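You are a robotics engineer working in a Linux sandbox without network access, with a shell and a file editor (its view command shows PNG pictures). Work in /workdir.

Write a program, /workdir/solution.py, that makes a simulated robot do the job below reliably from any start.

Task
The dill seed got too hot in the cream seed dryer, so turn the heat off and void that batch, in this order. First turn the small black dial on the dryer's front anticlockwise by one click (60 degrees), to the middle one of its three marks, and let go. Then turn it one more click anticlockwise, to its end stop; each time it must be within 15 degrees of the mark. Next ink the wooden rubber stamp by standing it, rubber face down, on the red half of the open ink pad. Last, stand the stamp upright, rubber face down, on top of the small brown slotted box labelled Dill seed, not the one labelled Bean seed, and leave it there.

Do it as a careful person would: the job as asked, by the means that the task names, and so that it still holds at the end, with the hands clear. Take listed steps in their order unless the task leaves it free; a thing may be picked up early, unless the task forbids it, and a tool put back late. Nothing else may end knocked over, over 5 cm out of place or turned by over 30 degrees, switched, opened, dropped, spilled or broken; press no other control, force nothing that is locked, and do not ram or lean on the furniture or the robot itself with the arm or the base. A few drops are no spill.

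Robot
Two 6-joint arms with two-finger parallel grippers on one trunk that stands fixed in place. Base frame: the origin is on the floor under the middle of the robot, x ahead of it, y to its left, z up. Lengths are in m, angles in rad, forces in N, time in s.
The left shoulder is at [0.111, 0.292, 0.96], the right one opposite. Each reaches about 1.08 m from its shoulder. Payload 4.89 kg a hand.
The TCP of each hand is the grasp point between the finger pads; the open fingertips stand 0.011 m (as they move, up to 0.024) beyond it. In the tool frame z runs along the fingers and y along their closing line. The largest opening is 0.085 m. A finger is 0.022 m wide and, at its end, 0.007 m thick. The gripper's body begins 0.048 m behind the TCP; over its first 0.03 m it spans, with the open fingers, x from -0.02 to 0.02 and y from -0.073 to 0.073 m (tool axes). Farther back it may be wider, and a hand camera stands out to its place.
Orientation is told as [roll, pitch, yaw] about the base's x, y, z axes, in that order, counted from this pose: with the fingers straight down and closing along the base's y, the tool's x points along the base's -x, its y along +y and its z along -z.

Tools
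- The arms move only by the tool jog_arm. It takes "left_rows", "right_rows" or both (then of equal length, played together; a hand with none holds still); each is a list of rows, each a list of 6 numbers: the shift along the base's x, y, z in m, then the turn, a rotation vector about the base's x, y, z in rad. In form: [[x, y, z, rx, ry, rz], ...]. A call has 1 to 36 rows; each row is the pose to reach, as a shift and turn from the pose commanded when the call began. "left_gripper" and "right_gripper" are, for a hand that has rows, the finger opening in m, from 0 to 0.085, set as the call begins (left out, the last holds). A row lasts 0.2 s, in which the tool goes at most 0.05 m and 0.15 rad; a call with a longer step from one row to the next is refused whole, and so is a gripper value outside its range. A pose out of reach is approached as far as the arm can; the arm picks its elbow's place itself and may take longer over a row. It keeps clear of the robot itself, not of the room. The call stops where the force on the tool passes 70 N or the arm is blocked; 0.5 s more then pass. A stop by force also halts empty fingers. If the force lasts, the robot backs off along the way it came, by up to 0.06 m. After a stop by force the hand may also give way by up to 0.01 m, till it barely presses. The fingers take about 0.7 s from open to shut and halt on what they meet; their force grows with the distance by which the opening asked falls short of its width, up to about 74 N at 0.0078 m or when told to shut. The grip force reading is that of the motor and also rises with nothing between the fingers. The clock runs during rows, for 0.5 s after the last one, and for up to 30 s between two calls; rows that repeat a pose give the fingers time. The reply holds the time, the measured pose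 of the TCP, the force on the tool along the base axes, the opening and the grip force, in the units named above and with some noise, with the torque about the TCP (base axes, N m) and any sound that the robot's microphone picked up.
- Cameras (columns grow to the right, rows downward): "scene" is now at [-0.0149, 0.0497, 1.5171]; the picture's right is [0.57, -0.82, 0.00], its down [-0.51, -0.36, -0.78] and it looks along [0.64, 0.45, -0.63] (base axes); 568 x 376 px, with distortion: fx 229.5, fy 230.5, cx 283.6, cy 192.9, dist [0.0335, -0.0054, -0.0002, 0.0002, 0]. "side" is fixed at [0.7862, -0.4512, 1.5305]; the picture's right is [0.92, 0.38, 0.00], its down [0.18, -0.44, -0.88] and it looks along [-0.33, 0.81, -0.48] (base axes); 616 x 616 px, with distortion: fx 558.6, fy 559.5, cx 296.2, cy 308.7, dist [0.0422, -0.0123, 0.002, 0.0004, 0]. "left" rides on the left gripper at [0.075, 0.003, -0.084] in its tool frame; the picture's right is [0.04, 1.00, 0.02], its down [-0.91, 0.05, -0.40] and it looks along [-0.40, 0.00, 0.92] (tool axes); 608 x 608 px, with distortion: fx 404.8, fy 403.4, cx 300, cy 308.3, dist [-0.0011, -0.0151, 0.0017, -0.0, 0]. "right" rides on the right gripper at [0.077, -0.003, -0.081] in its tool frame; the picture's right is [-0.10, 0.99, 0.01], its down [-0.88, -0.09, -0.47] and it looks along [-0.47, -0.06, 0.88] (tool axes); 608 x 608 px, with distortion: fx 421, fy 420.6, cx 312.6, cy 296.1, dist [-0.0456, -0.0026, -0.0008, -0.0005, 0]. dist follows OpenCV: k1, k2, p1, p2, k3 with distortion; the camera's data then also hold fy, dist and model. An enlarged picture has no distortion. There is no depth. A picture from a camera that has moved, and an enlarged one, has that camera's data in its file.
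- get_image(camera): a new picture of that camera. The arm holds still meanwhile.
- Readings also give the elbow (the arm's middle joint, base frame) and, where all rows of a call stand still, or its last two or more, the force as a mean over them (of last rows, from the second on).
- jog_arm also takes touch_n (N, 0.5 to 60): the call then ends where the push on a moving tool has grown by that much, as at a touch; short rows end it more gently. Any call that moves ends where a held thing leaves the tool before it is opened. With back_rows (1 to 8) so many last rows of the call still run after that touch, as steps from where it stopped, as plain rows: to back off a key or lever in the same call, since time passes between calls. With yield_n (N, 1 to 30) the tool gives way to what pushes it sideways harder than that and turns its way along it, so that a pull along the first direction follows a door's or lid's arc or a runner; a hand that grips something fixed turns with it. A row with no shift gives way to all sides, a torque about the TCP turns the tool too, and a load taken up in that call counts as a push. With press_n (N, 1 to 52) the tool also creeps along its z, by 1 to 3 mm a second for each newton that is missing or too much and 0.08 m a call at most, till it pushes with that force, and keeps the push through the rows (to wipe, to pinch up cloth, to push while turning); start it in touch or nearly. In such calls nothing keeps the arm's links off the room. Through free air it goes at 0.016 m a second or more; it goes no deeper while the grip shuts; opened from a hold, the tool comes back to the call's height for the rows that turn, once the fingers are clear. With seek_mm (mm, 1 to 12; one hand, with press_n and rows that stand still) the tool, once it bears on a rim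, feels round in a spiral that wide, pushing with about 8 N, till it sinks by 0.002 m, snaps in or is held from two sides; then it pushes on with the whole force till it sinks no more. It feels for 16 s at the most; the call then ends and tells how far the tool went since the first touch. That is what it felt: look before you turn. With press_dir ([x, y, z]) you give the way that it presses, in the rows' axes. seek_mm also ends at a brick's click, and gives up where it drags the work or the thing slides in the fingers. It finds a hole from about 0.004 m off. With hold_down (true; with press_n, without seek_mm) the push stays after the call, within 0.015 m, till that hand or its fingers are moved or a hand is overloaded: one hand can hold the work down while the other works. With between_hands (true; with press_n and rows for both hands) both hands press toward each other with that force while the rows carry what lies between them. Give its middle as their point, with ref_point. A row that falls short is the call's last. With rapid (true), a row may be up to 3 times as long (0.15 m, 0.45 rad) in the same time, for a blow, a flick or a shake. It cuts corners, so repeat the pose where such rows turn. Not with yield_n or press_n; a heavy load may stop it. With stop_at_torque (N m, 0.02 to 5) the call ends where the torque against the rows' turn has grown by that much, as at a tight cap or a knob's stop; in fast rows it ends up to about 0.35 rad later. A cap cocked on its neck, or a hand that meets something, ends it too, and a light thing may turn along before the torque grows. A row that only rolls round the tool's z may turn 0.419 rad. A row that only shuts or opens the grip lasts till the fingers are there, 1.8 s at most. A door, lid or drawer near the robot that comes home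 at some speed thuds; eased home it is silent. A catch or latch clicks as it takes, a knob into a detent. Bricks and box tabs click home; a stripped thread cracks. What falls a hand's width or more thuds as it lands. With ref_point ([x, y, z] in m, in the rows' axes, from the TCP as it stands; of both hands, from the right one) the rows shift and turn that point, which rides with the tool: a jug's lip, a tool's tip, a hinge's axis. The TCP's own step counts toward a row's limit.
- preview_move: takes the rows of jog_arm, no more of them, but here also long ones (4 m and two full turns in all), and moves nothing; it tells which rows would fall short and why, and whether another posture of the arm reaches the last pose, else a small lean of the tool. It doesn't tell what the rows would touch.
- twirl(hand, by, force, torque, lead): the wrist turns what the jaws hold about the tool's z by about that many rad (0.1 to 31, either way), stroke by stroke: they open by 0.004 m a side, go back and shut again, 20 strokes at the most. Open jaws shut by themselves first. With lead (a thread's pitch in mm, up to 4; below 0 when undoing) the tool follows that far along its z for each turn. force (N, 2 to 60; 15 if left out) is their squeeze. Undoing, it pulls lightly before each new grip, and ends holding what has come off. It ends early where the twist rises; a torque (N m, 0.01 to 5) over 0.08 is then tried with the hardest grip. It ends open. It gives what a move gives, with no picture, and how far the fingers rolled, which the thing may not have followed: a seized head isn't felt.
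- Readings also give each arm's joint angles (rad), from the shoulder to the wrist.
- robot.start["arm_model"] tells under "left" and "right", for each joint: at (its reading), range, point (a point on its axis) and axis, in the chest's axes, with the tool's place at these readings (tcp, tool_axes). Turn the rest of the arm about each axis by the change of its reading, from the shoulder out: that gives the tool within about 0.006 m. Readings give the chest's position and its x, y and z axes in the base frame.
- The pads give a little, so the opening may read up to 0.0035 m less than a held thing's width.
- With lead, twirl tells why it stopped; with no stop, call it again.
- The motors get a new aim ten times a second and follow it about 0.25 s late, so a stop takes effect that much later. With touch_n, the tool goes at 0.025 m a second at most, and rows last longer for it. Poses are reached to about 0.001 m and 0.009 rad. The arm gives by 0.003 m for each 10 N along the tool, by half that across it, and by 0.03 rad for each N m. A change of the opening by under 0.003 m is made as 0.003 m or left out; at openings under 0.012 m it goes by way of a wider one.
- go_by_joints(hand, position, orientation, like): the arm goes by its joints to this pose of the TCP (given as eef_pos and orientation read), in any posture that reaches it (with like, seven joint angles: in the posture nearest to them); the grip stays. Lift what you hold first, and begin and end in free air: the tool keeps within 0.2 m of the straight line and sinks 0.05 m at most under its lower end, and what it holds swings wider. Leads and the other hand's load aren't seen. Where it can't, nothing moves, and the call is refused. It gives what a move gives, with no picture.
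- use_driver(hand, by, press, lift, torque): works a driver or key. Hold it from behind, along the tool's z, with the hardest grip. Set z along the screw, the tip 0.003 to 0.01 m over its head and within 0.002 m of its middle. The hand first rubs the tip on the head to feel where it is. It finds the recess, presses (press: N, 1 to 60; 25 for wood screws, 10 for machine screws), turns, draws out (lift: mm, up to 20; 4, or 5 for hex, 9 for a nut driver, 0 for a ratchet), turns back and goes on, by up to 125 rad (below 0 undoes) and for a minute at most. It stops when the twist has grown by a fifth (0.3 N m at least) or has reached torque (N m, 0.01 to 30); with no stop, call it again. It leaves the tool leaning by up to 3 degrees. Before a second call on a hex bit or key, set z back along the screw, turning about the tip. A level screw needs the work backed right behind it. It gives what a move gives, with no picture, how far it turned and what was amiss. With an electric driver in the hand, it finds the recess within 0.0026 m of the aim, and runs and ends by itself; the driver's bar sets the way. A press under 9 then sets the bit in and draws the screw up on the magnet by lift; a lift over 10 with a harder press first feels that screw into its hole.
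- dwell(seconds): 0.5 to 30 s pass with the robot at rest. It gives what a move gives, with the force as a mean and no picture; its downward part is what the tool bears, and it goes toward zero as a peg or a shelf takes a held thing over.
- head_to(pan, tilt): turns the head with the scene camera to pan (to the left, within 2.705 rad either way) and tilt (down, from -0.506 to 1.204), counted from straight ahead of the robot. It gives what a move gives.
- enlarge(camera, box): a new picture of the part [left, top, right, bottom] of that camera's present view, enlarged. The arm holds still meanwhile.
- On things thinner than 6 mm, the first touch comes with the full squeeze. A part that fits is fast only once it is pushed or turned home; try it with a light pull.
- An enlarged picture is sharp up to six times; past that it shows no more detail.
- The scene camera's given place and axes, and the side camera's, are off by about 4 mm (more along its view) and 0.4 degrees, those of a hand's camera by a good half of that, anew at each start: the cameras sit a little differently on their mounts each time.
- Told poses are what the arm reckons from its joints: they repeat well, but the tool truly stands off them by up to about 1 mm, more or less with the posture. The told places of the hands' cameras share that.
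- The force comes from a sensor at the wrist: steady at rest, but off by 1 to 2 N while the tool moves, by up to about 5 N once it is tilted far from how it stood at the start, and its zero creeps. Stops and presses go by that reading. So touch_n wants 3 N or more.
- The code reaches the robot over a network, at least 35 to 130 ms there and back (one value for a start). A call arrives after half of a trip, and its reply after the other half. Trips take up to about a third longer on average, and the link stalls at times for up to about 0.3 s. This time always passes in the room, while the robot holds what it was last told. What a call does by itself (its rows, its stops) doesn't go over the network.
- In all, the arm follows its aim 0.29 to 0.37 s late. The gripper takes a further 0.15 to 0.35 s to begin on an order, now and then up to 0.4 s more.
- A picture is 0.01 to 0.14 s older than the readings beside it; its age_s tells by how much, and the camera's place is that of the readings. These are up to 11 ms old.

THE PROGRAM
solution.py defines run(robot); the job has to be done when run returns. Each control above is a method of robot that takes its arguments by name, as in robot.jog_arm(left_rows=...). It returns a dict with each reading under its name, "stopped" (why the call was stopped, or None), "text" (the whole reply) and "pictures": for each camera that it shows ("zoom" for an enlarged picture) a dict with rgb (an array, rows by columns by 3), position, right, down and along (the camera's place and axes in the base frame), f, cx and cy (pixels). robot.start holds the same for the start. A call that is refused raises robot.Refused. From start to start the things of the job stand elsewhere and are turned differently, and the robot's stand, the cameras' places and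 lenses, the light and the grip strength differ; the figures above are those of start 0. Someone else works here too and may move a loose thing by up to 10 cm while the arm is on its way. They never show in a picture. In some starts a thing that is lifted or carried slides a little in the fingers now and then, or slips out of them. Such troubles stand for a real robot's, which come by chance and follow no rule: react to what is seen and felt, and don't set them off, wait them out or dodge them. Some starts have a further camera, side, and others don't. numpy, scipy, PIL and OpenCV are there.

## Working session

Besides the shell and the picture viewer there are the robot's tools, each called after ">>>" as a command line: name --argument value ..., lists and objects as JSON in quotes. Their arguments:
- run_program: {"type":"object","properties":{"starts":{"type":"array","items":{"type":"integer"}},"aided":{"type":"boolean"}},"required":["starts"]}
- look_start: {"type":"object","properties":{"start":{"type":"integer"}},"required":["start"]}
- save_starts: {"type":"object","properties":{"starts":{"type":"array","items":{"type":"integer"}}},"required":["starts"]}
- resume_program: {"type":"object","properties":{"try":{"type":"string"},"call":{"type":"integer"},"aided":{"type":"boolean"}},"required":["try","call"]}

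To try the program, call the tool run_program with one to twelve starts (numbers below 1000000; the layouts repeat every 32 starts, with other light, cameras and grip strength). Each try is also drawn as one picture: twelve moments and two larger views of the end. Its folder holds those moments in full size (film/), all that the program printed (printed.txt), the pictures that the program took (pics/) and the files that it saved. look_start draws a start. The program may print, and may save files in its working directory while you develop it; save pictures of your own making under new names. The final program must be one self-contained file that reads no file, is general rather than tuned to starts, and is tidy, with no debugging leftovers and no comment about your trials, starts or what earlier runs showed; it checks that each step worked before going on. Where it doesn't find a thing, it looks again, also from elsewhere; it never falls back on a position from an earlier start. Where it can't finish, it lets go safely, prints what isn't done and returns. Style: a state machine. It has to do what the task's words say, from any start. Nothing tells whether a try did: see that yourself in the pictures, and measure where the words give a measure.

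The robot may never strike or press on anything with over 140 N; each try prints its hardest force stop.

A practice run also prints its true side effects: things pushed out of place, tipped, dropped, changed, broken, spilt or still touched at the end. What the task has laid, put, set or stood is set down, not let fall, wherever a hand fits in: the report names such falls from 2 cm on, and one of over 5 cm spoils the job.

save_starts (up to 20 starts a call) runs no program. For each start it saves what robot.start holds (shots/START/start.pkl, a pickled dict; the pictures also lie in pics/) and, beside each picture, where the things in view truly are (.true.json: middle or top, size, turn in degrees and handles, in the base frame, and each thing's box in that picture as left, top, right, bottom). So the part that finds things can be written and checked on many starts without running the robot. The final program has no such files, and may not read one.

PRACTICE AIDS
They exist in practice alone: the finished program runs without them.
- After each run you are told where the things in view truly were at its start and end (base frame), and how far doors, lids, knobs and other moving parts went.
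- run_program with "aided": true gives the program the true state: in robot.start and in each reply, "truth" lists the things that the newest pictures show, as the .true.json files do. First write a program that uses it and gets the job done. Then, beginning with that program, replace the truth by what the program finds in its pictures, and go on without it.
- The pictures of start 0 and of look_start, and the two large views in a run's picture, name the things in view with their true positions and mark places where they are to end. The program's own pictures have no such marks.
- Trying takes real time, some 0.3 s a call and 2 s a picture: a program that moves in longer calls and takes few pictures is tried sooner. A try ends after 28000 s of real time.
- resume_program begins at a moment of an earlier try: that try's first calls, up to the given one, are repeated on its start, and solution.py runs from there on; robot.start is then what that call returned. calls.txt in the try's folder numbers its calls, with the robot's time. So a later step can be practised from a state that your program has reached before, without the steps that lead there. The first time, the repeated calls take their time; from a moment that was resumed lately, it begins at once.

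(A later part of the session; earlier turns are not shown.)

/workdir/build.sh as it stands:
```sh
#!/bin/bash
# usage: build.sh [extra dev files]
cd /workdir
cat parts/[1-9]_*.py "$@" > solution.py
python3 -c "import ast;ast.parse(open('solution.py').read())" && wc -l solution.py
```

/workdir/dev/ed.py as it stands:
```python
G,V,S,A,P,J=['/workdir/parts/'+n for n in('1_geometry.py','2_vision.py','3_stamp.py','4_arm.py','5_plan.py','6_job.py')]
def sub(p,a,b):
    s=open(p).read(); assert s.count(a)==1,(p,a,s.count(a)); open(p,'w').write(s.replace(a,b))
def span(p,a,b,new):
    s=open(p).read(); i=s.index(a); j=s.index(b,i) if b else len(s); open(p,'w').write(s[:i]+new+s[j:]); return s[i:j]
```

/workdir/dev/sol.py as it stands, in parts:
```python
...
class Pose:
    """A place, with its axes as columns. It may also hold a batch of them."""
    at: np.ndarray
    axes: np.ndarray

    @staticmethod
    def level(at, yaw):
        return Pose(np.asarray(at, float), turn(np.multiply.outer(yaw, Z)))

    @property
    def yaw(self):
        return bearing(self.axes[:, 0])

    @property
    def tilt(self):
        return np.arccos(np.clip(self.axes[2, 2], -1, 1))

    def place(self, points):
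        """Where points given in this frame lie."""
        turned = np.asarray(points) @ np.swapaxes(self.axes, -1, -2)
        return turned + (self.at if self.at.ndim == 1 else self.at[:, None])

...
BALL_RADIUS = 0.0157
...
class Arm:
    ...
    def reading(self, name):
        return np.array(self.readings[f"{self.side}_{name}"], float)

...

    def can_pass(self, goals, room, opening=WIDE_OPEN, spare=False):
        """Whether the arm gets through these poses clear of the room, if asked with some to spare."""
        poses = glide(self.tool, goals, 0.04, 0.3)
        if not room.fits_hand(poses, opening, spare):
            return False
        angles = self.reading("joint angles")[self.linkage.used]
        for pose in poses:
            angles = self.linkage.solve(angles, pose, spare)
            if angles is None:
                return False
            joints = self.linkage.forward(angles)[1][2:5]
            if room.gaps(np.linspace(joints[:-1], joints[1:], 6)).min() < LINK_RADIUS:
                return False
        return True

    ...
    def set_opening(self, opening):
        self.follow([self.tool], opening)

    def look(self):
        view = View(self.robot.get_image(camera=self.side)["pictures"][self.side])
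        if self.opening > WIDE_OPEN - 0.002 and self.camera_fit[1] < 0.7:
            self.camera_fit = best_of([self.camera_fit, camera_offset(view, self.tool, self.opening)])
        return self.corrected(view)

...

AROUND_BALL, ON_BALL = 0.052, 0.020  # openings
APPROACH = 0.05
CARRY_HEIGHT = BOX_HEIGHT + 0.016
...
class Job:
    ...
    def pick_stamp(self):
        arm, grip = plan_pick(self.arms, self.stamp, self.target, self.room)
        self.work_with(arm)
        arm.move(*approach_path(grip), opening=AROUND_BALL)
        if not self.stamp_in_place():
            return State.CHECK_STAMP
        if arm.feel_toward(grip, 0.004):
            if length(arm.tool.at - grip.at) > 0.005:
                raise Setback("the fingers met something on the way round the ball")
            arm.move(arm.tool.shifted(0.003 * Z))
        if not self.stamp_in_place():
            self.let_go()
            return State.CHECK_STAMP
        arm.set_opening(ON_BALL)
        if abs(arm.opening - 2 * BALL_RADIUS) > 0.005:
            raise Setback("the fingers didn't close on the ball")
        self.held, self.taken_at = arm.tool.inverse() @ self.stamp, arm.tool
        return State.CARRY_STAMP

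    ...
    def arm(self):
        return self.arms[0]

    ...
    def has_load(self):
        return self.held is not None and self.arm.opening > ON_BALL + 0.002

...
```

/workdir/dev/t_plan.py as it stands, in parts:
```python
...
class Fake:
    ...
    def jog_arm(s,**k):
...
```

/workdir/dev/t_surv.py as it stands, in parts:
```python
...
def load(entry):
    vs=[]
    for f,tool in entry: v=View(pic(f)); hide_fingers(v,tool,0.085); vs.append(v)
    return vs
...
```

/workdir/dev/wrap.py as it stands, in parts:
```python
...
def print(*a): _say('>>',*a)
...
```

>>> run_program --starts '[160,161,162,163,164,165,166,167,168,169,170,171]'

```text
start 160: the program ran to its end; ended at 297 s after 107 calls; force stops 0; side effects: none; picture: runs/018_start160/film.png
truly, at the start (base frame, m): seed dryer heat dial middle [0.317, 0.793, 1.112], turned to 60.0 degrees (shut -60.0, open 60.0); rubber stamp middle [0.62, 0.302, 0.899], turned -43.0 degrees; ink pad top [0.745, 0.149, 0.874], turned -39.0 degrees; seed drying box middle [0.631, 0.423, 0.875], turned 79.0 degrees; seed dryer start key middle [0.46, 0.646, 1.112], slid to -0.0 (shut 0.0, open 0.003)
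truly, at the end (base frame, m): seed dryer heat dial middle [0.317, 0.793, 1.112], turned to -59.6 degrees (shut -60.0, open 60.0); rubber stamp middle [0.63, 0.422, 0.929], turned -100.0 degrees; ink pad top [0.745, 0.149, 0.874], turned -39.0 degrees; seed drying box middle [0.632, 0.424, 0.875], turned 79.0 degrees; seed dryer start key middle [0.46, 0.646, 1.112], slid to -0.0 (shut 0.0, open 0.003); seed dryer door middle [0.401, 0.724, 0.972], turned to 0.0 degrees (shut 0.0, open 100.0); seed dryer middle [0.499, 0.818, 1.002], turned -47.0 degrees; seed drying box middle [0.481, 0.502, 0.875], turned -47.0 degrees
truly, parts that move: seed dryer heat dial turns from -60 (shut) to 60 (open) degrees: 60 at the start, -59.6 to 60 on the way, -59.6 at the end; seed dryer start key slides from 0 (shut) to 3 (open) mm: -0 at the start, -0 to -0 on the way, -0 at the end; seed dryer door turns from 0 (shut) to 100 (open) degrees: 0 at the start, 0 to 0 on the way, 0 at the end; disc polisher start key slides from 0 (shut) to 3 (open) mm: -0 at the start, -0 to -0 on the way, -0 at the end; disc polisher lid turns from 0 (shut) to 95 (open) degrees: -0 at the start, -0 to -0 on the way, -0 at the end; tape eraser erase key slides from 0 (shut) to 3 (open) mm: -0 at the start, -0 to -0 on the way, -0 at the end; badge press arm turns from 0 (shut) to 32 (open) degrees: -0 at the start, -0 to -0 on the way, -0 at the end
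The job is done. cpu 150

start 161: the program ran to its end; ended at 325 s after 118 calls; force stops 0; side effects: none; picture: runs/018_start161/film.png
truly, at the start (base frame, m): seed dryer heat dial middle [0.702, 0.489, 1.119], turned to 60.0 degrees (shut -60.0, open 60.0); rubber stamp middle [0.724, 0.007, 0.906], turned -166.0 degrees; ink pad top [0.685, -0.184, 0.881], turned -74.0 degrees; seed drying box middle [0.649, 0.275, 0.882], turned 30.0 degrees
truly, at the end (base frame, m): seed dryer heat dial middle [0.702, 0.489, 1.119], turned to -60.0 degrees (shut -60.0, open 60.0); rubber stamp middle [0.649, 0.276, 0.936], turned 31.0 degrees; ink pad top [0.685, -0.184, 0.881], turned -74.0 degrees; seed drying box middle [0.649, 0.275, 0.882], turned 30.0 degrees
truly, parts that move: seed dryer heat dial turns from -60 (shut) to 60 (open) degrees: 60 at the start, -60 to 60 on the way, -60 at the end; seed dryer start key slides from 0 (shut) to 3 (open) mm: -0 at the start, -0 to -0 on the way, -0 at the end; seed dryer door turns from 0 (shut) to 100 (open) degrees: 0 at the start, 0 to 0 on the way, 0 at the end; disc polisher start key slides from 0 (shut) to 3 (open) mm: -0 at the start, -0 to -0 on the way, -0 at the end; disc polisher lid turns from 0 (shut) to 95 (open) degrees: -0 at the start, -0 to -0 on the way, -0 at the end; tape eraser erase key slides from 0 (shut) to 3 (open) mm: -0 at the start, -0 to -0 on the way, -0 at the end
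The job is done. cpu 144

start 162: the program ran to its end; ended at 301 s after 108 calls; force stops 0; side effects: none; picture: runs/018_start162/film.png
truly, at the start (base frame, m): seed dryer heat dial middle [0.73, 0.362, 1.107], turned to 60.0 degrees (shut -60.0, open 60.0); rubber stamp middle [0.627, -0.219, 0.894], turned 50.0 degrees; ink pad top [0.7, -0.349, 0.869], turned 88.0 degrees; seed drying box middle [0.678, -0.069, 0.87], turned -179.0 degrees
truly, at the end (base frame, m): seed dryer heat dial middle [0.73, 0.362, 1.107], turned to -60.0 degrees (shut -60.0, open 60.0); rubber stamp middle [0.678, -0.069, 0.924], turned 1.0 degrees; ink pad top [0.7, -0.349, 0.869], turned 88.0 degrees; seed drying box middle [0.678, -0.069, 0.87], turned -179.0 degrees
truly, parts that move: seed dryer heat dial turns from -60 (shut) to 60 (open) degrees: 60 at the start, -60 to 60 on the way, -60 at the end; seed dryer start key slides from 0 (shut) to 3 (open) mm: -0 at the start, -0 to -0 on the way, -0 at the end; seed dryer door turns from 0 (shut) to 100 (open) degrees: 0 at the start, 0 to 0 on the way, 0 at the end; disc polisher start key slides from 0 (shut) to 3 (open) mm: -0 at the start, -0 to -0 on the way, -0 at the end; disc polisher lid turns from 0 (shut) to 95 (open) degrees: -0 at the start, -0 to -0 on the way, -0 at the end; tape eraser erase key slides from 0 (shut) to 3 (open) mm: -0 at the start, -0 to -0 on the way, -0 at the end; badge press arm turns from 0 (shut) to 32 (open) degrees: -0 at the start, -0 to -0 on the way, -0 at the end
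The job is done. cpu 152

start 163: the program ran to its end; ended at 2192 s after 503 calls; force stops 0; side effects: stamp tipped; stamp on the floor; picture: runs/018_start163/film.png
truly, at the start (base frame, m): seed dryer heat dial middle [0.736, 0.337, 1.106], turned to 60.0 degrees (shut -60.0, open 60.0); rubber stamp middle [0.726, -0.213, 0.893], turned 90.0 degrees; ink pad top [0.707, -0.415, 0.868], turned -16.0 degrees; seed drying box middle [0.722, -0.108, 0.869], turned -15.0 degrees; seed dryer start key middle [0.763, 0.133, 1.106], slid to -0.0 (shut 0.0, open 0.003)
truly, at the end (base frame, m): seed dryer heat dial middle [0.736, 0.337, 1.106], turned to -60.0 degrees (shut -60.0, open 60.0); rubber stamp middle [0.346, -0.292, 0.009], turned 33.0 degrees; ink pad top [0.707, -0.415, 0.868], turned -16.0 degrees; seed drying box middle [0.722, -0.108, 0.869], turned -15.0 degrees
truly, parts that move: seed dryer heat dial turns from -60 (shut) to 60 (open) degrees: 60 at the start, -60 to 60 on the way, -60 at the end; seed dryer start key slides from 0 (shut) to 3 (open) mm: -0 at the start, -0 to -0 on the way, -0 at the end; seed dryer door turns from 0 (shut) to 100 (open) degrees: 0 at the start, 0 to 0 on the way, 0 at the end; disc polisher start key slides from 0 (shut) to 3 (open) mm: -0 at the start, -0 to -0 on the way, -0 at the end; disc polisher lid turns from 0 (shut) to 95 (open) degrees: -0 at the start, -0 to -0 on the way, -0 at the end; tape eraser erase key slides from 0 (shut) to 3 (open) mm: -0 at the start, -0 to -0 on the way, -0 at the end; badge press arm turns from 0 (shut) to 32 (open) degrees: -0 at the start, -0 to -0 on the way, -0 at the end
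n
Setback in SURVEY_BENCH: the stamp, the ink pad and the boxes are not all to be seen
Setback in SURVEY_BENCH: the stamp, the ink pad and the boxes are not all to be seen
Setback in SURVEY_BENCH: the stamp, the ink pad and the boxes are not all to be seen
Setback in SURVEY_BENCH: the stamp, the ink pad and the boxes are not all to be seen
Setback in SURVEY_BENCH: the stamp, the ink pad and the boxes are not all to be seen
Not done: ink the stamp on the pad; stand the stamp on the Dill seed box. cpu 1660

start 164: the program ran to its end; ended at 292 s after 107 calls; force stops 0; side effects: none; picture: runs/018_start164/film.png
truly, at the start (base frame, m): seed dryer heat dial middle [0.734, 0.42, 1.11], turned to 60.0 degrees (shut -60.0, open 60.0); rubber stamp middle [0.667, -0.235, 0.897], turned -85.0 degrees; ink pad top [0.821, -0.31, 0.872], turned 99.0 degrees; seed drying box middle [0.716, -0.079, 0.873], turned -108.0 degrees
truly, at the end (base frame, m): seed dryer heat dial middle [0.734, 0.42, 1.11], turned to -59.6 degrees (shut -60.0, open 60.0); rubber stamp middle [0.715, -0.079, 0.927], turned -108.0 degrees; ink pad top [0.821, -0.31, 0.872], turned 99.0 degrees; seed drying box middle [0.716, -0.079, 0.873], turned -108.0 degrees
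truly, parts that move: seed dryer heat dial turns from -60 (shut) to 60 (open) degrees: 60 at the start, -59.6 to 60 on the way, -59.6 at the end; seed dryer start key slides from 0 (shut) to 3 (open) mm: -0 at the start, -0 to -0 on the way, -0 at the end; seed dryer door turns from 0 (shut) to 100 (open) degrees: 0 at the start, 0 to 0 on the way, 0 at the end; disc polisher start key slides from 0 (shut) to 3 (open) mm: -0 at the start, -0 to -0 on the way, -0 at the end; disc polisher lid turns from 0 (shut) to 95 (open) degrees: -0 at the start, -0 to -0 on the way, -0 at the end; tape eraser erase key slides from 0 (shut) to 3 (open) mm: -0 at the start, -0 to -0 on the way, -0 at the end; badge press arm turns from 0 (shut) to 32 (open) degrees: -0 at the start, -0 to -0 on the way, -0 at the end
The job is done. cpu 138

start 165: the program ran to its end; ended at 288 s after 107 calls; force stops 0; side effects: none; picture: runs/018_start165/film.png
truly, at the start (base frame, m): seed dryer heat dial middle [0.824, -0.187, 1.102], turned to 60.0 degrees (shut -60.0, open 60.0); rubber stamp middle [0.424, -0.582, 0.889], turned 71.0 degrees; ink pad top [0.328, -0.717, 0.864], turned -41.0 degrees; seed drying box middle [0.492, -0.469, 0.865], turned 153.0 degrees; seed dryer start key middle [0.692, -0.344, 1.102], slid to -0.0 (shut 0.0, open 0.003)
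truly, at the end (base frame, m): seed dryer heat dial middle [0.824, -0.187, 1.102], turned to -59.9 degrees (shut -60.0, open 60.0); rubber stamp middle [0.492, -0.469, 0.919], turned 154.0 degrees; ink pad top [0.328, -0.717, 0.864], turned -41.0 degrees; seed drying box middle [0.492, -0.469, 0.865], turned 153.0 degrees; seed dryer start key middle [0.692, -0.344, 1.102], slid to -0.0 (shut 0.0, open 0.003)
truly, parts that move: seed dryer heat dial turns from -60 (shut) to 60 (open) degrees: 60 at the start, -59.9 to 60 on the way, -59.9 at the end; seed dryer start key slides from 0 (shut) to 3 (open) mm: -0 at the start, -0 to -0 on the way, -0 at the end; seed dryer door turns from 0 (shut) to 100 (open) degrees: 0 at the start, 0 to 0 on the way, 0 at the end; disc polisher start key slides from 0 (shut) to 3 (open) mm: -0 at the start, -0 to -0 on the way, -0 at the end; disc polisher lid turns from 0 (shut) to 95 (open) degrees: -0 at the start, -0 to -0 on the way, -0 at the end; tape eraser erase key slides from 0 (shut) to 3 (open) mm: -0 at the start, -0 to -0 on the way, -0 at the end; badge press arm turns from 0 (shut) to 32 (open) degrees: -0 at the start, -0 to -0 on the way, -0 at the end
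The job is done. cpu 146

start 166: the program ran to its end; ended at 288 s after 109 calls; force stops 0; side effects: none; picture: runs/018_start166/film.png
truly, at the start (base frame, m): seed dryer heat dial middle [0.768, -0.246, 1.113], turned to 60.0 degrees (shut -60.0, open 60.0); rubber stamp middle [0.292, -0.598, 0.9], turned -31.0 degrees; ink pad top [0.194, -0.758, 0.875], turned -61.0 degrees; seed drying box middle [0.406, -0.542, 0.876], turned 60.0 degrees; seed dryer start key middle [0.628, -0.396, 1.113], slid to -0.0 (shut 0.0, open 0.003)
truly, at the end (base frame, m): seed dryer heat dial middle [0.768, -0.246, 1.113], turned to -59.8 degrees (shut -60.0, open 60.0); rubber stamp middle [0.405, -0.543, 0.93], turned -121.0 degrees; ink pad top [0.194, -0.758, 0.875], turned -61.0 degrees; seed drying box middle [0.407, -0.543, 0.876], turned 60.0 degrees; seed dryer start key middle [0.628, -0.396, 1.113], slid to -0.0 (shut 0.0, open 0.003); disc polisher start key middle [0.499, -0.649, 0.903], slid to -0.0 (shut 0.0, open 0.003)
truly, parts that move: seed dryer heat dial turns from -60 (shut) to 60 (open) degrees: 60 at the start, -59.8 to 60 on the way, -59.8 at the end; seed dryer start key slides from 0 (shut) to 3 (open) mm: -0 at the start, -0 to -0 on the way, -0 at the end; disc polisher start key slides from 0 (shut) to 3 (open) mm: -0 at the start, -0 to -0 on the way, -0 at the end; seed dryer door turns from 0 (shut) to 100 (open) degrees: 0 at the start, 0 to 0 on the way, 0 at the end; disc polisher lid turns from 0 (shut) to 95 (open) degrees: -0 at the start, -0 to -0 on the way, -0 at the end; tape eraser erase key slides from 0 (shut) to 3 (open) mm: -0 at the start, -0 to -0 on the way, -0 at the end; badge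 press arm turns from 0 (shut) to 32 (open) degrees: -0 at the start, -0 to -0 on the way, -0 at the end
The job is done. cpu 138

start 167: the program ran to its end; ended at 295 s after 103 calls; force stops 0; side effects: none; picture: runs/018_start167/film.png
truly, at the start (base frame, m): seed dryer heat dial middle [0.788, 0.404, 1.111], turned to 60.0 degrees (shut -60.0, open 60.0); rubber stamp middle [0.665, -0.122, 0.898], turned -77.0 degrees; ink pad top [0.812, -0.215, 0.873], turned 79.0 degrees; seed drying box middle [0.738, -0.063, 0.874], turned -100.0 degrees
truly, at the end (base frame, m): seed dryer heat dial middle [0.788, 0.404, 1.111], turned to -60.0 degrees (shut -60.0, open 60.0); rubber stamp middle [0.737, -0.063, 0.928], turned -102.0 degrees; ink pad top [0.812, -0.215, 0.873], turned 79.0 degrees; seed drying box middle [0.739, -0.063, 0.874], turned -100.0 degrees
truly, parts that move: seed dryer heat dial turns from -60 (shut) to 60 (open) degrees: 60 at the start, -60 to 60 on the way, -60 at the end; seed dryer start key slides from 0 (shut) to 3 (open) mm: -0 at the start, -0 to -0 on the way, -0 at the end; seed dryer door turns from 0 (shut) to 100 (open) degrees: 0 at the start, 0 to 0 on the way, 0 at the end; disc polisher start key slides from 0 (shut) to 3 (open) mm: -0 at the start, -0 to -0 on the way, -0 at the end; disc polisher lid turns from 0 (shut) to 95 (open) degrees: -0 at the start, -0 to -0 on the way, -0 at the end; tape eraser erase key slides from 0 (shut) to 3 (open) mm: -0 at the start, -0 to -0 on the way, -0 at the end; badge press arm turns from 0 (shut) to 32 (open) degrees: -0 at the start, -0 to -0 on the way, -0 at the end
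The job is done. cpu 144

start 168: the program ran to its end; ended at 284 s after 103 calls; force stops 0; side effects: none; picture: runs/018_start168/film.png
truly, at the start (base frame, m): seed dryer heat dial middle [0.755, 0.429, 1.122], turned to 60.0 degrees (shut -60.0, open 60.0); rubber stamp middle [0.656, -0.151, 0.909], turned 167.0 degrees; ink pad top [0.678, -0.263, 0.884], turned -122.0 degrees; seed drying box middle [0.778, -0.049, 0.885], turned 47.0 degrees
truly, at the end (base frame, m): seed dryer heat dial middle [0.755, 0.429, 1.122], turned to -59.6 degrees (shut -60.0, open 60.0); rubber stamp middle [0.779, -0.049, 0.939], turned -132.0 degrees; ink pad top [0.678, -0.263, 0.884], turned -122.0 degrees; seed drying box middle [0.778, -0.049, 0.885], turned 47.0 degrees
truly, parts that move: seed dryer heat dial turns from -60 (shut) to 60 (open) degrees: 60 at the start, -59.6 to 60 on the way, -59.6 at the end; seed dryer start key slides from 0 (shut) to 3 (open) mm: -0 at the start, -0 to -0 on the way, -0 at the end; seed dryer door turns from 0 (shut) to 100 (open) degrees: 0 at the start, 0 to 0 on the way, 0 at the end; disc polisher start key slides from 0 (shut) to 3 (open) mm: -0 at the start, -0 to -0 on the way, -0 at the end; disc polisher lid turns from 0 (shut) to 95 (open) degrees: -0 at the start, -0 to -0 on the way, -0 at the end; tape eraser erase key slides from 0 (shut) to 3 (open) mm: -0 at the start, -0 to -0 on the way, -0 at the end; badge press arm turns from 0 (shut) to 32 (open) degrees: -0 at the start, -0 to -0 on the way, -0 at the end
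The job is done. cpu 133

start 169: the program ran to its end; ended at 321 s after 112 calls; force stops 0; side effects: none; picture: runs/018_start169/film.png
truly, at the start (base frame, m): seed dryer heat dial middle [0.717, 0.391, 1.113], turned to 60.0 degrees (shut -60.0, open 60.0); rubber stamp middle [0.665, -0.208, 0.9], turned 44.0 degrees; ink pad top [0.685, -0.367, 0.875], turned -78.0 degrees; seed drying box middle [0.66, -0.056, 0.876], turned -9.0 degrees; seed dryer start key middle [0.736, 0.187, 1.113], slid to -0.0 (shut 0.0, open 0.003)
truly, at the end (base frame, m): seed dryer heat dial middle [0.717, 0.391, 1.113], turned to -60.0 degrees (shut -60.0, open 60.0); rubber stamp middle [0.66, -0.055, 0.93], turned 171.0 degrees; ink pad top [0.685, -0.367, 0.876], turned -78.0 degrees; seed drying box middle [0.66, -0.056, 0.876], turned -9.0 degrees
truly, parts that move: seed dryer heat dial turns from -60 (shut) to 60 (open) degrees: 60 at the start, -60 to 60 on the way, -60 at the end; seed dryer start key slides from 0 (shut) to 3 (open) mm: -0 at the start, -0 to -0 on the way, -0 at the end; seed dryer door turns from 0 (shut) to 100 (open) degrees: 0 at the start, 0 to 0 on the way, 0 at the end; disc polisher start key slides from 0 (shut) to 3 (open) mm: -0 at the start, -0 to -0 on the way, -0 at the end; disc polisher lid turns from 0 (shut) to 95 (open) degrees: -0 at the start, -0 to -0 on the way, -0 at the end; tape eraser erase key slides from 0 (shut) to 3 (open) mm: -0 at the start, -0 to -0 on the way, -0 at the end
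The job is done. cpu 151

start 170: the program ran to its end; ended at 278 s after 103 calls; force stops 0; side effects: none; picture: runs/018_start170/film.png
truly, at the start (base frame, m): seed dryer heat dial middle [0.771, 0.428, 1.119], turned to 60.0 degrees (shut -60.0, open 60.0); rubber stamp middle [0.692, -0.159, 0.906], turned -96.0 degrees; ink pad top [0.721, -0.241, 0.881], turned -166.0 degrees; seed drying box middle [0.698, -0.044, 0.882], turned -140.0 degrees
truly, at the end (base frame, m): seed dryer heat dial middle [0.771, 0.428, 1.119], turned to -59.8 degrees (shut -60.0, open 60.0); rubber stamp middle [0.698, -0.043, 0.936], turned -139.0 degrees; ink pad top [0.721, -0.241, 0.881], turned -166.0 degrees; seed drying box middle [0.698, -0.044, 0.882], turned -140.0 degrees
truly, parts that move: seed dryer heat dial turns from -60 (shut) to 60 (open) degrees: 60 at the start, -59.8 to 60 on the way, -59.8 at the end; seed dryer start key slides from 0 (shut) to 3 (open) mm: -0 at the start, -0 to -0 on the way, -0 at the end; seed dryer door turns from 0 (shut) to 100 (open) degrees: 0 at the start, 0 to 0 on the way, 0 at the end; disc polisher start key slides from 0 (shut) to 3 (open) mm: -0 at the start, -0 to -0 on the way, -0 at the end; disc polisher lid turns from 0 (shut) to 95 (open) degrees: -0 at the start, -0 to -0 on the way, -0 at the end; tape eraser erase key slides from 0 (shut) to 3 (open) mm: -0 at the start, -0 to -0 on the way, -0 at the end; badge press arm turns from 0 (shut) to 32 (open) degrees: -0 at the start, -0 to -0 on the way, -0 at the end
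The job is done. cpu 136

start 171: the program ran to its end; ended at 308 s after 109 calls; force stops 0; side effects: none; picture: runs/018_start171/film.png
truly, at the start (base frame, m): seed dryer heat dial middle [0.73, 0.426, 1.121], turned to 60.0 degrees (shut -60.0, open 60.0); rubber stamp middle [0.736, -0.155, 0.908], turned -8.0 degrees; ink pad top [0.71, -0.347, 0.883], turned 30.0 degrees; seed drying box middle [0.681, -0.032, 0.884], turned 103.0 degrees; seed dryer start key middle [0.743, 0.221, 1.121], slid to -0.0 (shut 0.0, open 0.003)
truly, at the end (base frame, m): seed dryer heat dial middle [0.73, 0.426, 1.121], turned to -60.0 degrees (shut -60.0, open 60.0); rubber stamp middle [0.681, -0.032, 0.938], turned 104.0 degrees; ink pad top [0.71, -0.347, 0.883], turned 30.0 degrees; seed drying box middle [0.681, -0.031, 0.884], turned 103.0 degrees
truly, parts that move: seed dryer heat dial turns from -60 (shut) to 60 (open) degrees: 60 at the start, -60 to 60 on the way, -60 at the end; seed dryer start key slides from 0 (shut) to 3 (open) mm: -0 at the start, -0 to -0 on the way, -0 at the end; seed dryer door turns from 0 (shut) to 100 (open) degrees: 0 at the start, 0 to 0 on the way, 0 at the end; disc polisher start key slides from 0 (shut) to 3 (open) mm: -0 at the start, -0 to -0 on the way, -0 at the end; disc polisher lid turns from 0 (shut) to 95 (open) degrees: -0 at the start, -0 to -0 on the way, -0 at the end; tape eraser erase key slides from 0 (shut) to 3 (open) mm: -0 at the start, -0 to -0 on the way, -0 at the end; badge press arm turns from 0 (shut) to 32 (open) degrees: -0 at the start, -0 to -0 on the way, -0 at the end
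The job is done. cpu 137
```

```bash
cd /workdir; sed -n '/^SURVEY_BENCH/,$p' runs/018_start163/trace.txt | cut -c1-190 | head -50; grep -c . /tmp/mc1.txt; grep -v ^ok /tmp/mc1.txt; grep -H "SLID\|Setback" runs/018_*/trace.txt | grep -v start163
```

```text
SURVEY_BENCH #27 left t 56.6 op 0.0851 0.0 F [0.  0.6 0.2]
    camera_offset #29 ([4.1, 1.5, -3.9], 0.87) 0.9s
    find_stamp #33 (0.55, 'at [0.727, -0.214, 0.913] tilt 2 yaw 89') 17.8s
    find_tops #33 ('pad', [(0.92, [0.706, -0.416, 0.868])]) 10.4s
    find_tops #33 ('box', [(0.95, [0.694, 0.005, 0.884]), (0.95, [0.722, -0.11, 0.884])]) 11.8s
SPOT_BYSTANDERS #33 right t 66.3 op 0.0851 0.0 F [-1.3  1.   0.4]
    find_bystanders #51 (9, [[-146, -978, 0, -106, -934, 125], [-168, -978, 0, -106, -922, 240]]) 2.5s
READ_LABELS #51 right t 111.7 op 0.0851 0.1 F [-1.  -0.1  0. ]
    read_label #54 Bean 0.0s
    read_label #57 Dill 0.0s
CHECK_STAMP #57 right t 117.9 op 0.0851 0.0 F [ 0.2 -0.1 -0.1]
    find_stamp #63 (0.59, 'at [0.726, -0.214, 0.915] tilt 2 yaw 90') 13.8s
PICK_STAMP #63 right t 126.0 op 0.0851 0.0 F [-0.8  0.4  0.4]
    plan_pick #63 ('right', [0.0, -0.0, -30.0]) 0.7s
    stamp_in_place #65 (True, 0.63, 'at [0.726, -0.213, 0.915] tilt 2 yaw 91')
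    stamp_in_place #67 (True, 0.61, 'at [0.728, -0.214, 0.913] tilt 1 yaw 92')
CARRY_STAMP #68 right t 153.0 op 0.0312 63.8 F [-0.3 -0.5  0. ]
   stop: stopped in row 17 (right hand): the held thing left the tool; the commanded pose is now th
>> Setback in CARRY_STAMP: the stamp has slipped out of the fingers
RECOVER #69 right t 156.9 op 0.0203 0.1 F [-0.7  0.1 -0.1]
WITHDRAW #69 right t 156.9 op 0.0203 0.1 F [-0.7  0.1 -0.1]
    heard: thud
SURVEY_BENCH #73 right t 165.8 op 0.0851 0.1 F [-0.1 -0.4  0.7]
    find_stamp #79 (0.41, 'at [0.672, 0.042, 0.864] tilt 39 yaw -99') 18.1s
    find_tops #79 ('pad', [(0.92, [0.706, -0.416, 0.868])]) 11.4s
    find_tops #79 ('box', [(0.95, [0.722, -0.109, 0.884]), (0.88, [0.694, 0.005, 0.884])]) 12.8s
SPOT_BYSTANDERS #79 right t 174.5 op 0.0851 0.1 F [-2.1  0.4  0.8]
    find_bystanders #97 (9, [[-144, -978, 0, -106, -934, 125], [-168, -978, 0, -106, -920, 240]]) 2.4s
READ_LABELS #97 right t 219.9 op 0.0851 0.0 F [-1.1  0.6  0.1]
    read_label #100 Dill 0.0s
    read_label #103 None 0.0s
    read_label #106 None 0.0s
    read_label #109 None 0.0s
    read_label #112 None 0.0s
    read_label #115 None 0.0s
    read_label #118 None 0.0s
    read_label #121 None 0.0s
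CHECK_STAMP #121 right t 242.2 op 0.0851 0.1 F [-2.3  0.6  0. ]
    find_stamp #127 (0.35, 'at [0.665, 0.036, 0.882] tilt 51 yaw -103') 16.4s
>> Setback in CHECK_STAMP: the stamp is not where it was last seen
RECOVER #127 right t 250.9 op 0.0851 0.2 F [-1.9  0.2  0.5]
WITHDRAW #127 right t 250.9 op 0.0851 0.2 F [-1.9  0.2  0.5]
SURVEY_BENCH #129 right t 276.0 op 0.0851 0.0 F [ 0.1 -0.1  0.1]
    find_stamp #135 (0.34, 'at [0.788, 0.104, 0.879] tilt 134 yaw 116') 18.3s
    find_tops #135 ('pad', [(0.92, [0.706, -0.416, 0.868])]) 10.7s
    find_tops #135 ('box', [(0.95, [0.694, 0.005, 0.884]), (0.95, [0.722, -0.109, 0.884])]) 12.4s
    find_stamp #141 (0.32, 'at [0.679, -0.013, 0.95] tilt 24 yaw -78') 18.5s
    find_tops #141 ('box', [(0.95, [0.694, 0.004, 0.884]), (0.93, [0.723, -0.11, 0.884])]) 12.3s
    find_stamp #147 (0.38, 'at [0.756, -0.135, 0.871] tilt 61 yaw -75') 18.9s
    find_tops #147 ('box', [(0.95, [0.722, -0.109, 0.884]), (0.91, [0.693, 0.005, 0.884])]) 12.6s
80
```

View /workdir/runs/018_start163/film.png

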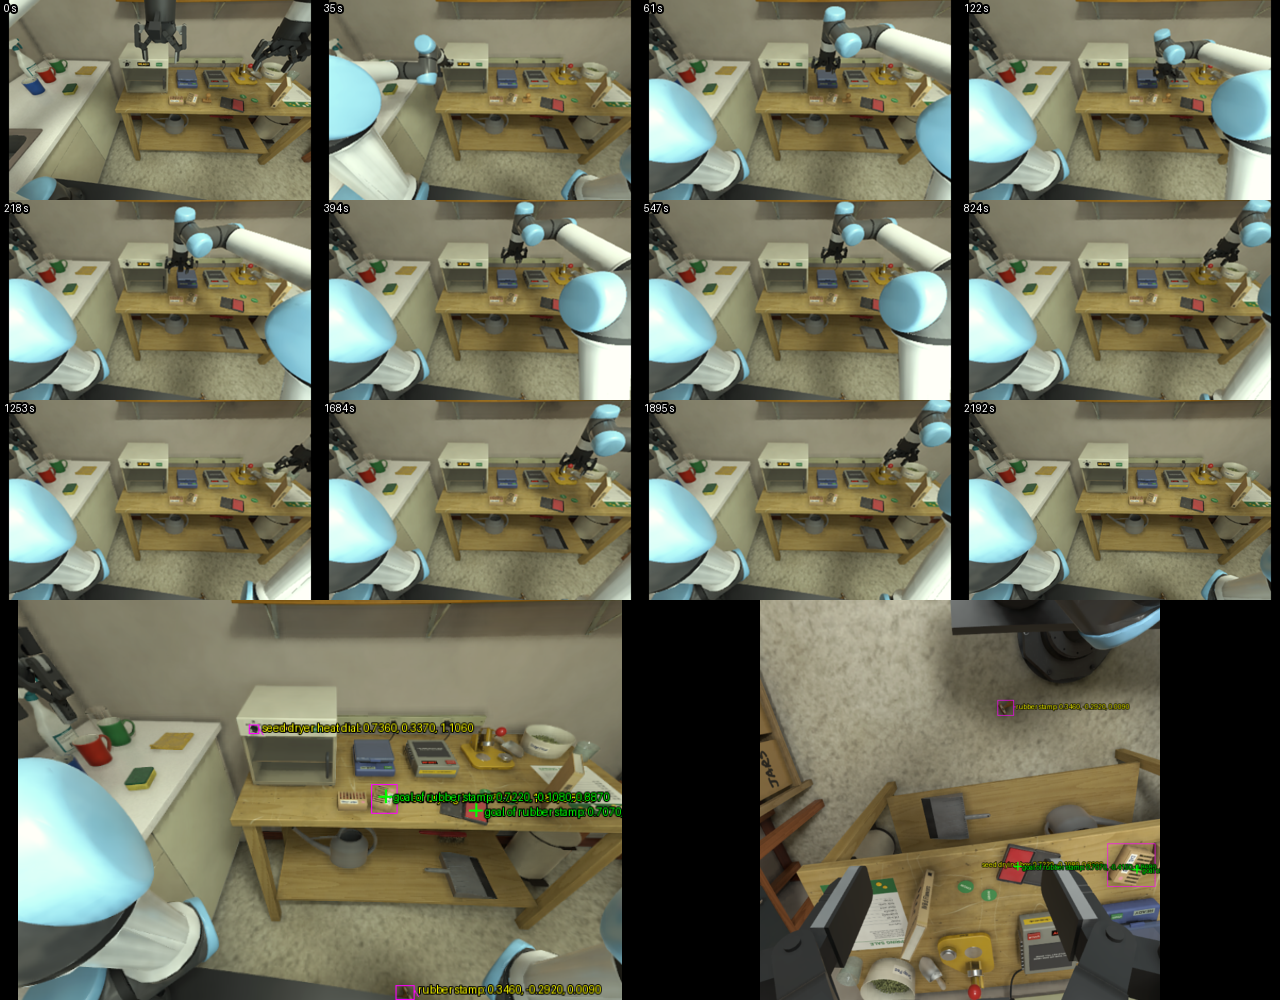

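```bash
cd /workdir/dev; sed -n 66,75p ../runs/018_start163/calls.txt | cut -c1-200; python3 - <<'E'
import pickle
log=pickle.load(open('/workdir/runs/018_start163/log.pkl','rb'))
for i in (68,69,70,71):
    n,k,r,s=log[i]; print(i,n,s); print('\n'.join(l for l in r['text'].split('\n') if not l.startswith(('left','chest','head','right_joint','right_elbow')))[:900])
import numpy as np
print(np.round(log[69][1]['right_rows'],3)[[0,4,8,12,15,16,17,-1]],len(log[69][1]['right_rows']))
E
cat /tmp/mc1.txt | head -20
```

```text
66 150.9 s jog_arm
67 150.9 s get_image
68 153.0 s jog_arm
69 156.9 s jog_arm
70 158.8 s jog_arm
71 160.9 s jog_arm
72 162.8 s jog_arm
73 165.8 s jog_arm
74 170.2 s jog_arm
75 170.2 s get_image
68 jog_arm pick_stamp
clock: 153.0
right_eef_pos: [0.7258, -0.2141, 0.9237]
right_orientation: [0.0, 0.004, -0.522]
right_ft_force: [-0.3, -0.5, 0.0]
right_mean force: [-0.25, -0.36, 0.03]
right_moment: [0.06, -0.04, 0.01]
right_opening: 0.0312
right_finger_force: 63.8
right joints allow a turn about the tool's z of: [2.443, -3.665]
69 jog_arm carry_stamp
clock: 156.9
right_eef_pos: [0.7154, -0.3246, 0.9713]
right_orientation: [0.005, 0.0, 0.188]
right_ft_force: [-0.7, 0.1, -0.1]
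right_moment: [-0.02, -0.1, 0.02]
right_opening: 0.0203
right_finger_force: 0.1
right joints allow a turn about the tool's z of: [3.316, -2.793]
stopped in row 17 (right hand): the held thing left the tool; the commanded pose is now the measured one
70 jog_arm withdraw
clock: 158.8
right_eef_pos: [0.7154, -0.3247, 0.9714]
right_orientation: [0.003, 0.0, 0.188]
right_ft_force: [-0.6, 0.3, -0.2]
right_mean force: [-0.68, 0.2, -0.1]
right_moment: [-0.04, -0.09, 0.02]
right_opening: 0.0525
right_finger_force: 0.1
right joints allow a turn about the tool's z of: [3.316, -2.793]
heard: thud
71 jog_arm withdraw
clock: 160.9
right_eef_pos: [0.7149, -0.3251, 1.0214]
right_orientation: [0.003, 0.0, 0.188]
right_ft_force: [0.1, -0.2, -0.1]
right_mean force: [-0.27, 0.01, -0.01]
right_moment: [0.01, -0.01, -0.01]
right_opening: 0.0525
right_finger_force: 0.0
right joints allow a turn about the tool's z of: [3.316, -2.793]
[[ 0.     0.     0.01  -0.    -0.     0.   ]
 [ 0.     0.     0.048 -0.    -0.     0.   ]
 [-0.004 -0.039  0.048 -0.    -0.     0.244]
 [-0.007 -0.077  0.048 -0.    -0.001  0.489]
 [-0.01  -0.106  0.048 -0.    -0.001  0.672]
 [-0.011 -0.116  0.048 -0.    -0.001  0.733]
 [-0.011 -0.116  0.048 -0.    -0.001  0.733]
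 [-0.011 -0.116  0.048 -0.    -0.001  0.733]] 19
ok 15 (3, 3) [(1, -79), (3, -78)] 3 1s
ok 16 (3, 3) [(2, -106), (2, -78)] 3 1s
ok 17 (3, 3) [(2, -111), (3, -163)] 3 1s
ok 26 (3, 3) [(1, -78), (2, -64)] 3 1s
ok 4 (3, 3) [(2, -50), (2, -72)] 3 1s
ok 12 (3, 3) [(2, -76), (3, -64)] 3 1s
ok 2 (3, 3) [(1, -59), (3, -64)] 3 1s
ok 15 (3, 3) [(2, -94), (3, -133)] 3 1s
ok 23 (3, 3) [(1, -119), (2, -122)] 3 1s
ok 9 (3, 3) [(2, -95), (3, -96)] 3 1s
ok 28 (3, 3) [(2, -107), (2, -130)] 3 1s
ok 30 (3, 3) [(2, -91), (3, -111)] 3 1s
ok 25 (3, 3) [(2, -115), (2, -72)] 3 1s
ok 23 (3, 3) [(1, -119), (2, -122)] 3 1s
ok 4 (3, 3) [(2, -50), (2, -72)] 3 1s
ok 12 (3, 3) [(2, -76), (3, -64)] 3 1s
ok 27 (3, 3) [(1, -63), (2, -77)] 3 1s
ok 6 (3, 3) [(2, -76), (3, -58)] 3 1s
ok 17 (3, 3) [(2, -85), (3, -80)] 3 1s
ok 26 (3, 3) [(1, -78), (2, -64)] 3 1s
```

```bash
cd /workdir/dev; cat > mk_replay.py <<'E'
import pickle,sys
log=pickle.load(open('/workdir/runs/018_start163/log.pkl','rb'))
rows=log[69][1]['right_rows']
open('/workdir/dev/replay.py','w').write(f'''

ROWS={rows}
def run(robot):
    r=robot.jog_arm(right_rows=[[0]*6]*3,right_gripper={sys.argv[1]})
    print('grip',r['right_opening'],r['right_finger_force'])
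    r=robot.jog_arm(right_rows=ROWS)
    print(r['clock'],r['stopped'],r['right_opening'],r['right_eef_pos'])
    for i in range(6):
        r=robot.get_image(camera='scene' if i%2==0 else 'right')
        print(r.get('clock'),[(t['centre'],t['tilt']) for t in r['truth'] if 'stamp' in t['name']][:1])
''')
E
python3 mk_replay.py 0.020; cd ..; ./build.sh dev/replay.py
```

```text
1507 solution.py
```

>>> resume_program --try "018_start163" --call 67 --aided true

```text
start 163: the program ran to its end; ended at 157 s after 8 calls; force stops 0; side effects: stamp tipped; stamp on the floor; picture: runs/019_start163/film.png
truly, at the start (base frame, m): seed dryer heat dial middle [0.736, 0.337, 1.106], turned to 60.0 degrees (shut -60.0, open 60.0); rubber stamp middle [0.726, -0.213, 0.893], turned 90.0 degrees; ink pad top [0.707, -0.415, 0.868], turned -16.0 degrees; seed drying box middle [0.722, -0.108, 0.869], turned -15.0 degrees; seed dryer start key middle [0.763, 0.133, 1.106], slid to -0.0 (shut 0.0, open 0.003)
truly, at the end (base frame, m): seed dryer heat dial middle [0.736, 0.337, 1.106], turned to -60.0 degrees (shut -60.0, open 60.0); rubber stamp middle [0.304, -0.164, 0.059], turned -32.0 degrees; ink pad top [0.707, -0.415, 0.868], turned -16.0 degrees; seed drying box middle [0.722, -0.108, 0.869], turned -15.0 degrees; ink pad middle [0.717, -0.381, 0.862], turned -16.0 degrees; tape eraser erase key middle [0.914, -0.364, 0.916], slid to -0.0 (shut 0.0, open 0.003); badge blank middle [0.811, -0.483, 0.856], turned -177.0 degrees; badge blank middle [0.778, -0.547, 0.856], turned -121.0 degrees; disc polisher start key middle [0.878, -0.126, 0.896], slid to -0.0 (shut 0.0, open 0.003); tape eraser middle [0.986, -0.306, 0.884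], turned -84.0 degrees; seed drying box middle [0.694, 0.006, 0.869], turned -84.0 degrees; book middle [0.775, -0.664, 0.943], turned -114.0 degrees; disc polisher middle [0.961, -0.067, 0.879], turned -84.0 degrees; disc polisher lid middle [0.974, -0.066, 0.913], turned to -0.0 degrees (shut 0.0, open 95.0); badge press arm middle [1.054, -0.53, 0.964], turned to -0.0 degrees (shut 0.0, open 32.0); badge press middle [1.057, -0.555, 0.896], turned -84.0 degrees
truly, parts that move: seed dryer heat dial turns from -60 (shut) to 60 (open) degrees: 60 at the start, -60 to 60 on the way, -60 at the end; seed dryer start key slides from 0 (shut) to 3 (open) mm: -0 at the start, -0 to -0 on the way, -0 at the end; seed dryer door turns from 0 (shut) to 100 (open) degrees: 0 at the start, 0 to 0 on the way, 0 at the end; disc polisher start key slides from 0 (shut) to 3 (open) mm: -0 at the start, -0 to -0 on the way, -0 at the end; disc polisher lid turns from 0 (shut) to 95 (open) degrees: -0 at the start, -0 to -0 on the way, -0 at the end; tape eraser erase key slides from 0 (shut) to 3 (open) mm: -0 at the start, -0 to -0 on the way, -0 at the end; badge press arm turns from 0 (shut) to 32 (open) degrees: -0 at the start, -0 to -0 on the way, -0 at the end
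grip 0.0312 64.7
156.8 stopped in row 17 (right hand): the held thing left the tool; the commanded pose is now the measured one 0.0203 [0.7149, -0.3248, 0.9713]
None [([0.581, -0.21, 0.764], 109)]
None [([0.536, -0.212, 0.64], 53)]
None [([0.49, -0.214, 0.474], 4)]
None [([0.431, -0.217, 0.179], 61)]
None [([0.373, -0.204, 0.042], 130)]
None [([0.327, -0.179, 0.061], 125)]
```

```bash
cd /workdir/dev; python3 mk_replay.py 0.029; sed -i 's/range(6)/range(3)/' replay.py; cd ..; ./build.sh dev/replay.py
```

```text
1507 solution.py
```

>>> resume_program --try "018_start163" --call 67 --aided true

```text
start 163: the program ran to its end; ended at 158 s after 5 calls; force stops 0; side effects: stamp is still touched; picture: runs/020_start163/film.png
truly, at the start (base frame, m): seed dryer heat dial middle [0.736, 0.337, 1.106], turned to 60.0 degrees (shut -60.0, open 60.0); rubber stamp middle [0.726, -0.213, 0.893], turned 90.0 degrees; ink pad top [0.707, -0.415, 0.868], turned -16.0 degrees; seed drying box middle [0.722, -0.108, 0.869], turned -15.0 degrees; seed dryer start key middle [0.763, 0.133, 1.106], slid to -0.0 (shut 0.0, open 0.003)
truly, at the end (base frame, m): seed dryer heat dial middle [0.736, 0.337, 1.106], turned to -60.0 degrees (shut -60.0, open 60.0); rubber stamp middle [0.714, -0.329, 0.941], turned 132.0 degrees; ink pad top [0.707, -0.415, 0.868], turned -16.0 degrees; seed drying box middle [0.722, -0.108, 0.869], turned -15.0 degrees; ink pad middle [0.717, -0.381, 0.862], turned -16.0 degrees; tape eraser erase key middle [0.914, -0.364, 0.916], slid to -0.0 (shut 0.0, open 0.003); badge blank middle [0.811, -0.483, 0.856], turned -177.0 degrees; badge blank middle [0.778, -0.547, 0.856], turned -121.0 degrees; disc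 polisher start key middle [0.878, -0.126, 0.896], slid to -0.0 (shut 0.0, open 0.003); tape eraser middle [0.986, -0.306, 0.884], turned -84.0 degrees; book middle [0.775, -0.664, 0.943], turned -114.0 degrees; seed drying box middle [0.694, 0.006, 0.869], turned -84.0 degrees; disc polisher middle [0.961, -0.067, 0.879], turned -84.0 degrees; disc polisher lid middle [0.974, -0.066, 0.913], turned to -0.0 degrees (shut 0.0, open 95.0); badge press arm middle [1.054, -0.53, 0.964], turned to -0.0 degrees (shut 0.0, open 32.0); badge press middle [1.057, -0.555, 0.896], turned -84.0 degrees
truly, parts that move: seed dryer heat dial turns from -60 (shut) to 60 (open) degrees: 60 at the start, -60 to 60 on the way, -60 at the end; seed dryer start key slides from 0 (shut) to 3 (open) mm: -0 at the start, -0 to -0 on the way, -0 at the end; disc polisher start key slides from 0 (shut) to 3 (open) mm: -0 at the start, -0 to -0 on the way, -0 at the end; tape eraser erase key slides from 0 (shut) to 3 (open) mm: -0 at the start, -0 to -0 on the way, -0 at the end; disc polisher lid turns from 0 (shut) to 95 (open) degrees: -0 at the start, -0 to -0 on the way, -0 at the end; seed dryer door turns from 0 (shut) to 100 (open) degrees: 0 at the start, 0 to 0 on the way, 0 at the end; badge press arm turns from 0 (shut) to 32 (open) degrees: -0 at the start, -0 to -0 on the way, -0 at the end
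grip 0.0312 17.8
157.3 None 0.0312 [0.7147, -0.3298, 0.9713]
None [([0.714, -0.329, 0.941], 0)]
None [([0.714, -0.329, 0.941], 0)]
None [([0.714, -0.329, 0.941], 0)]
```

```bash
cd /workdir/dev; grep -n "ON_BALL" ../parts/*; python3 - <<'E'
from ed import *
sub(P,'AROUND_BALL, ON_BALL = 0.052, 0.020  # openings\n','AROUND_BALL = 0.052  # an opening\n')
sub(A,'''    def can_pass(self''','''    @property
    def grips(self):
        return self.reading("finger_force") > 6

    def can_pass(self''')
sub(A,'''    def look(self):
''','''    def pinch(self, width):
        """Close gently, as a hard squeeze can shoot a round thing out; gives whether the hand grips."""
        for squeeze in (0.0025, 0.0056):
            self.set_opening(width - squeeze)
            if self.reading("finger_force") > 10:
                return abs(self.opening - width) < 0.005
        return False

    def look(self):
''')
sub(J,'''        arm.set_opening(ON_BALL)
        if abs(arm.opening - 2 * BALL_RADIUS) > 0.005:
''','''        if not arm.pinch(2 * BALL_RADIUS):
''')
sub(J,'self.held is not None and self.arm.opening > ON_BALL + 0.002','self.held is not None and self.arm.grips')
E
cd ..; ./build.sh dev/wrap.py
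```

```text
../parts/5_plan.py:3:AROUND_BALL, ON_BALL = 0.052, 0.020  # openings
../parts/6_job.py:196:        arm.set_opening(ON_BALL)
../parts/6_job.py:325:        return self.held is not None and self.arm.opening > ON_BALL + 0.002
1603 solution.py
```

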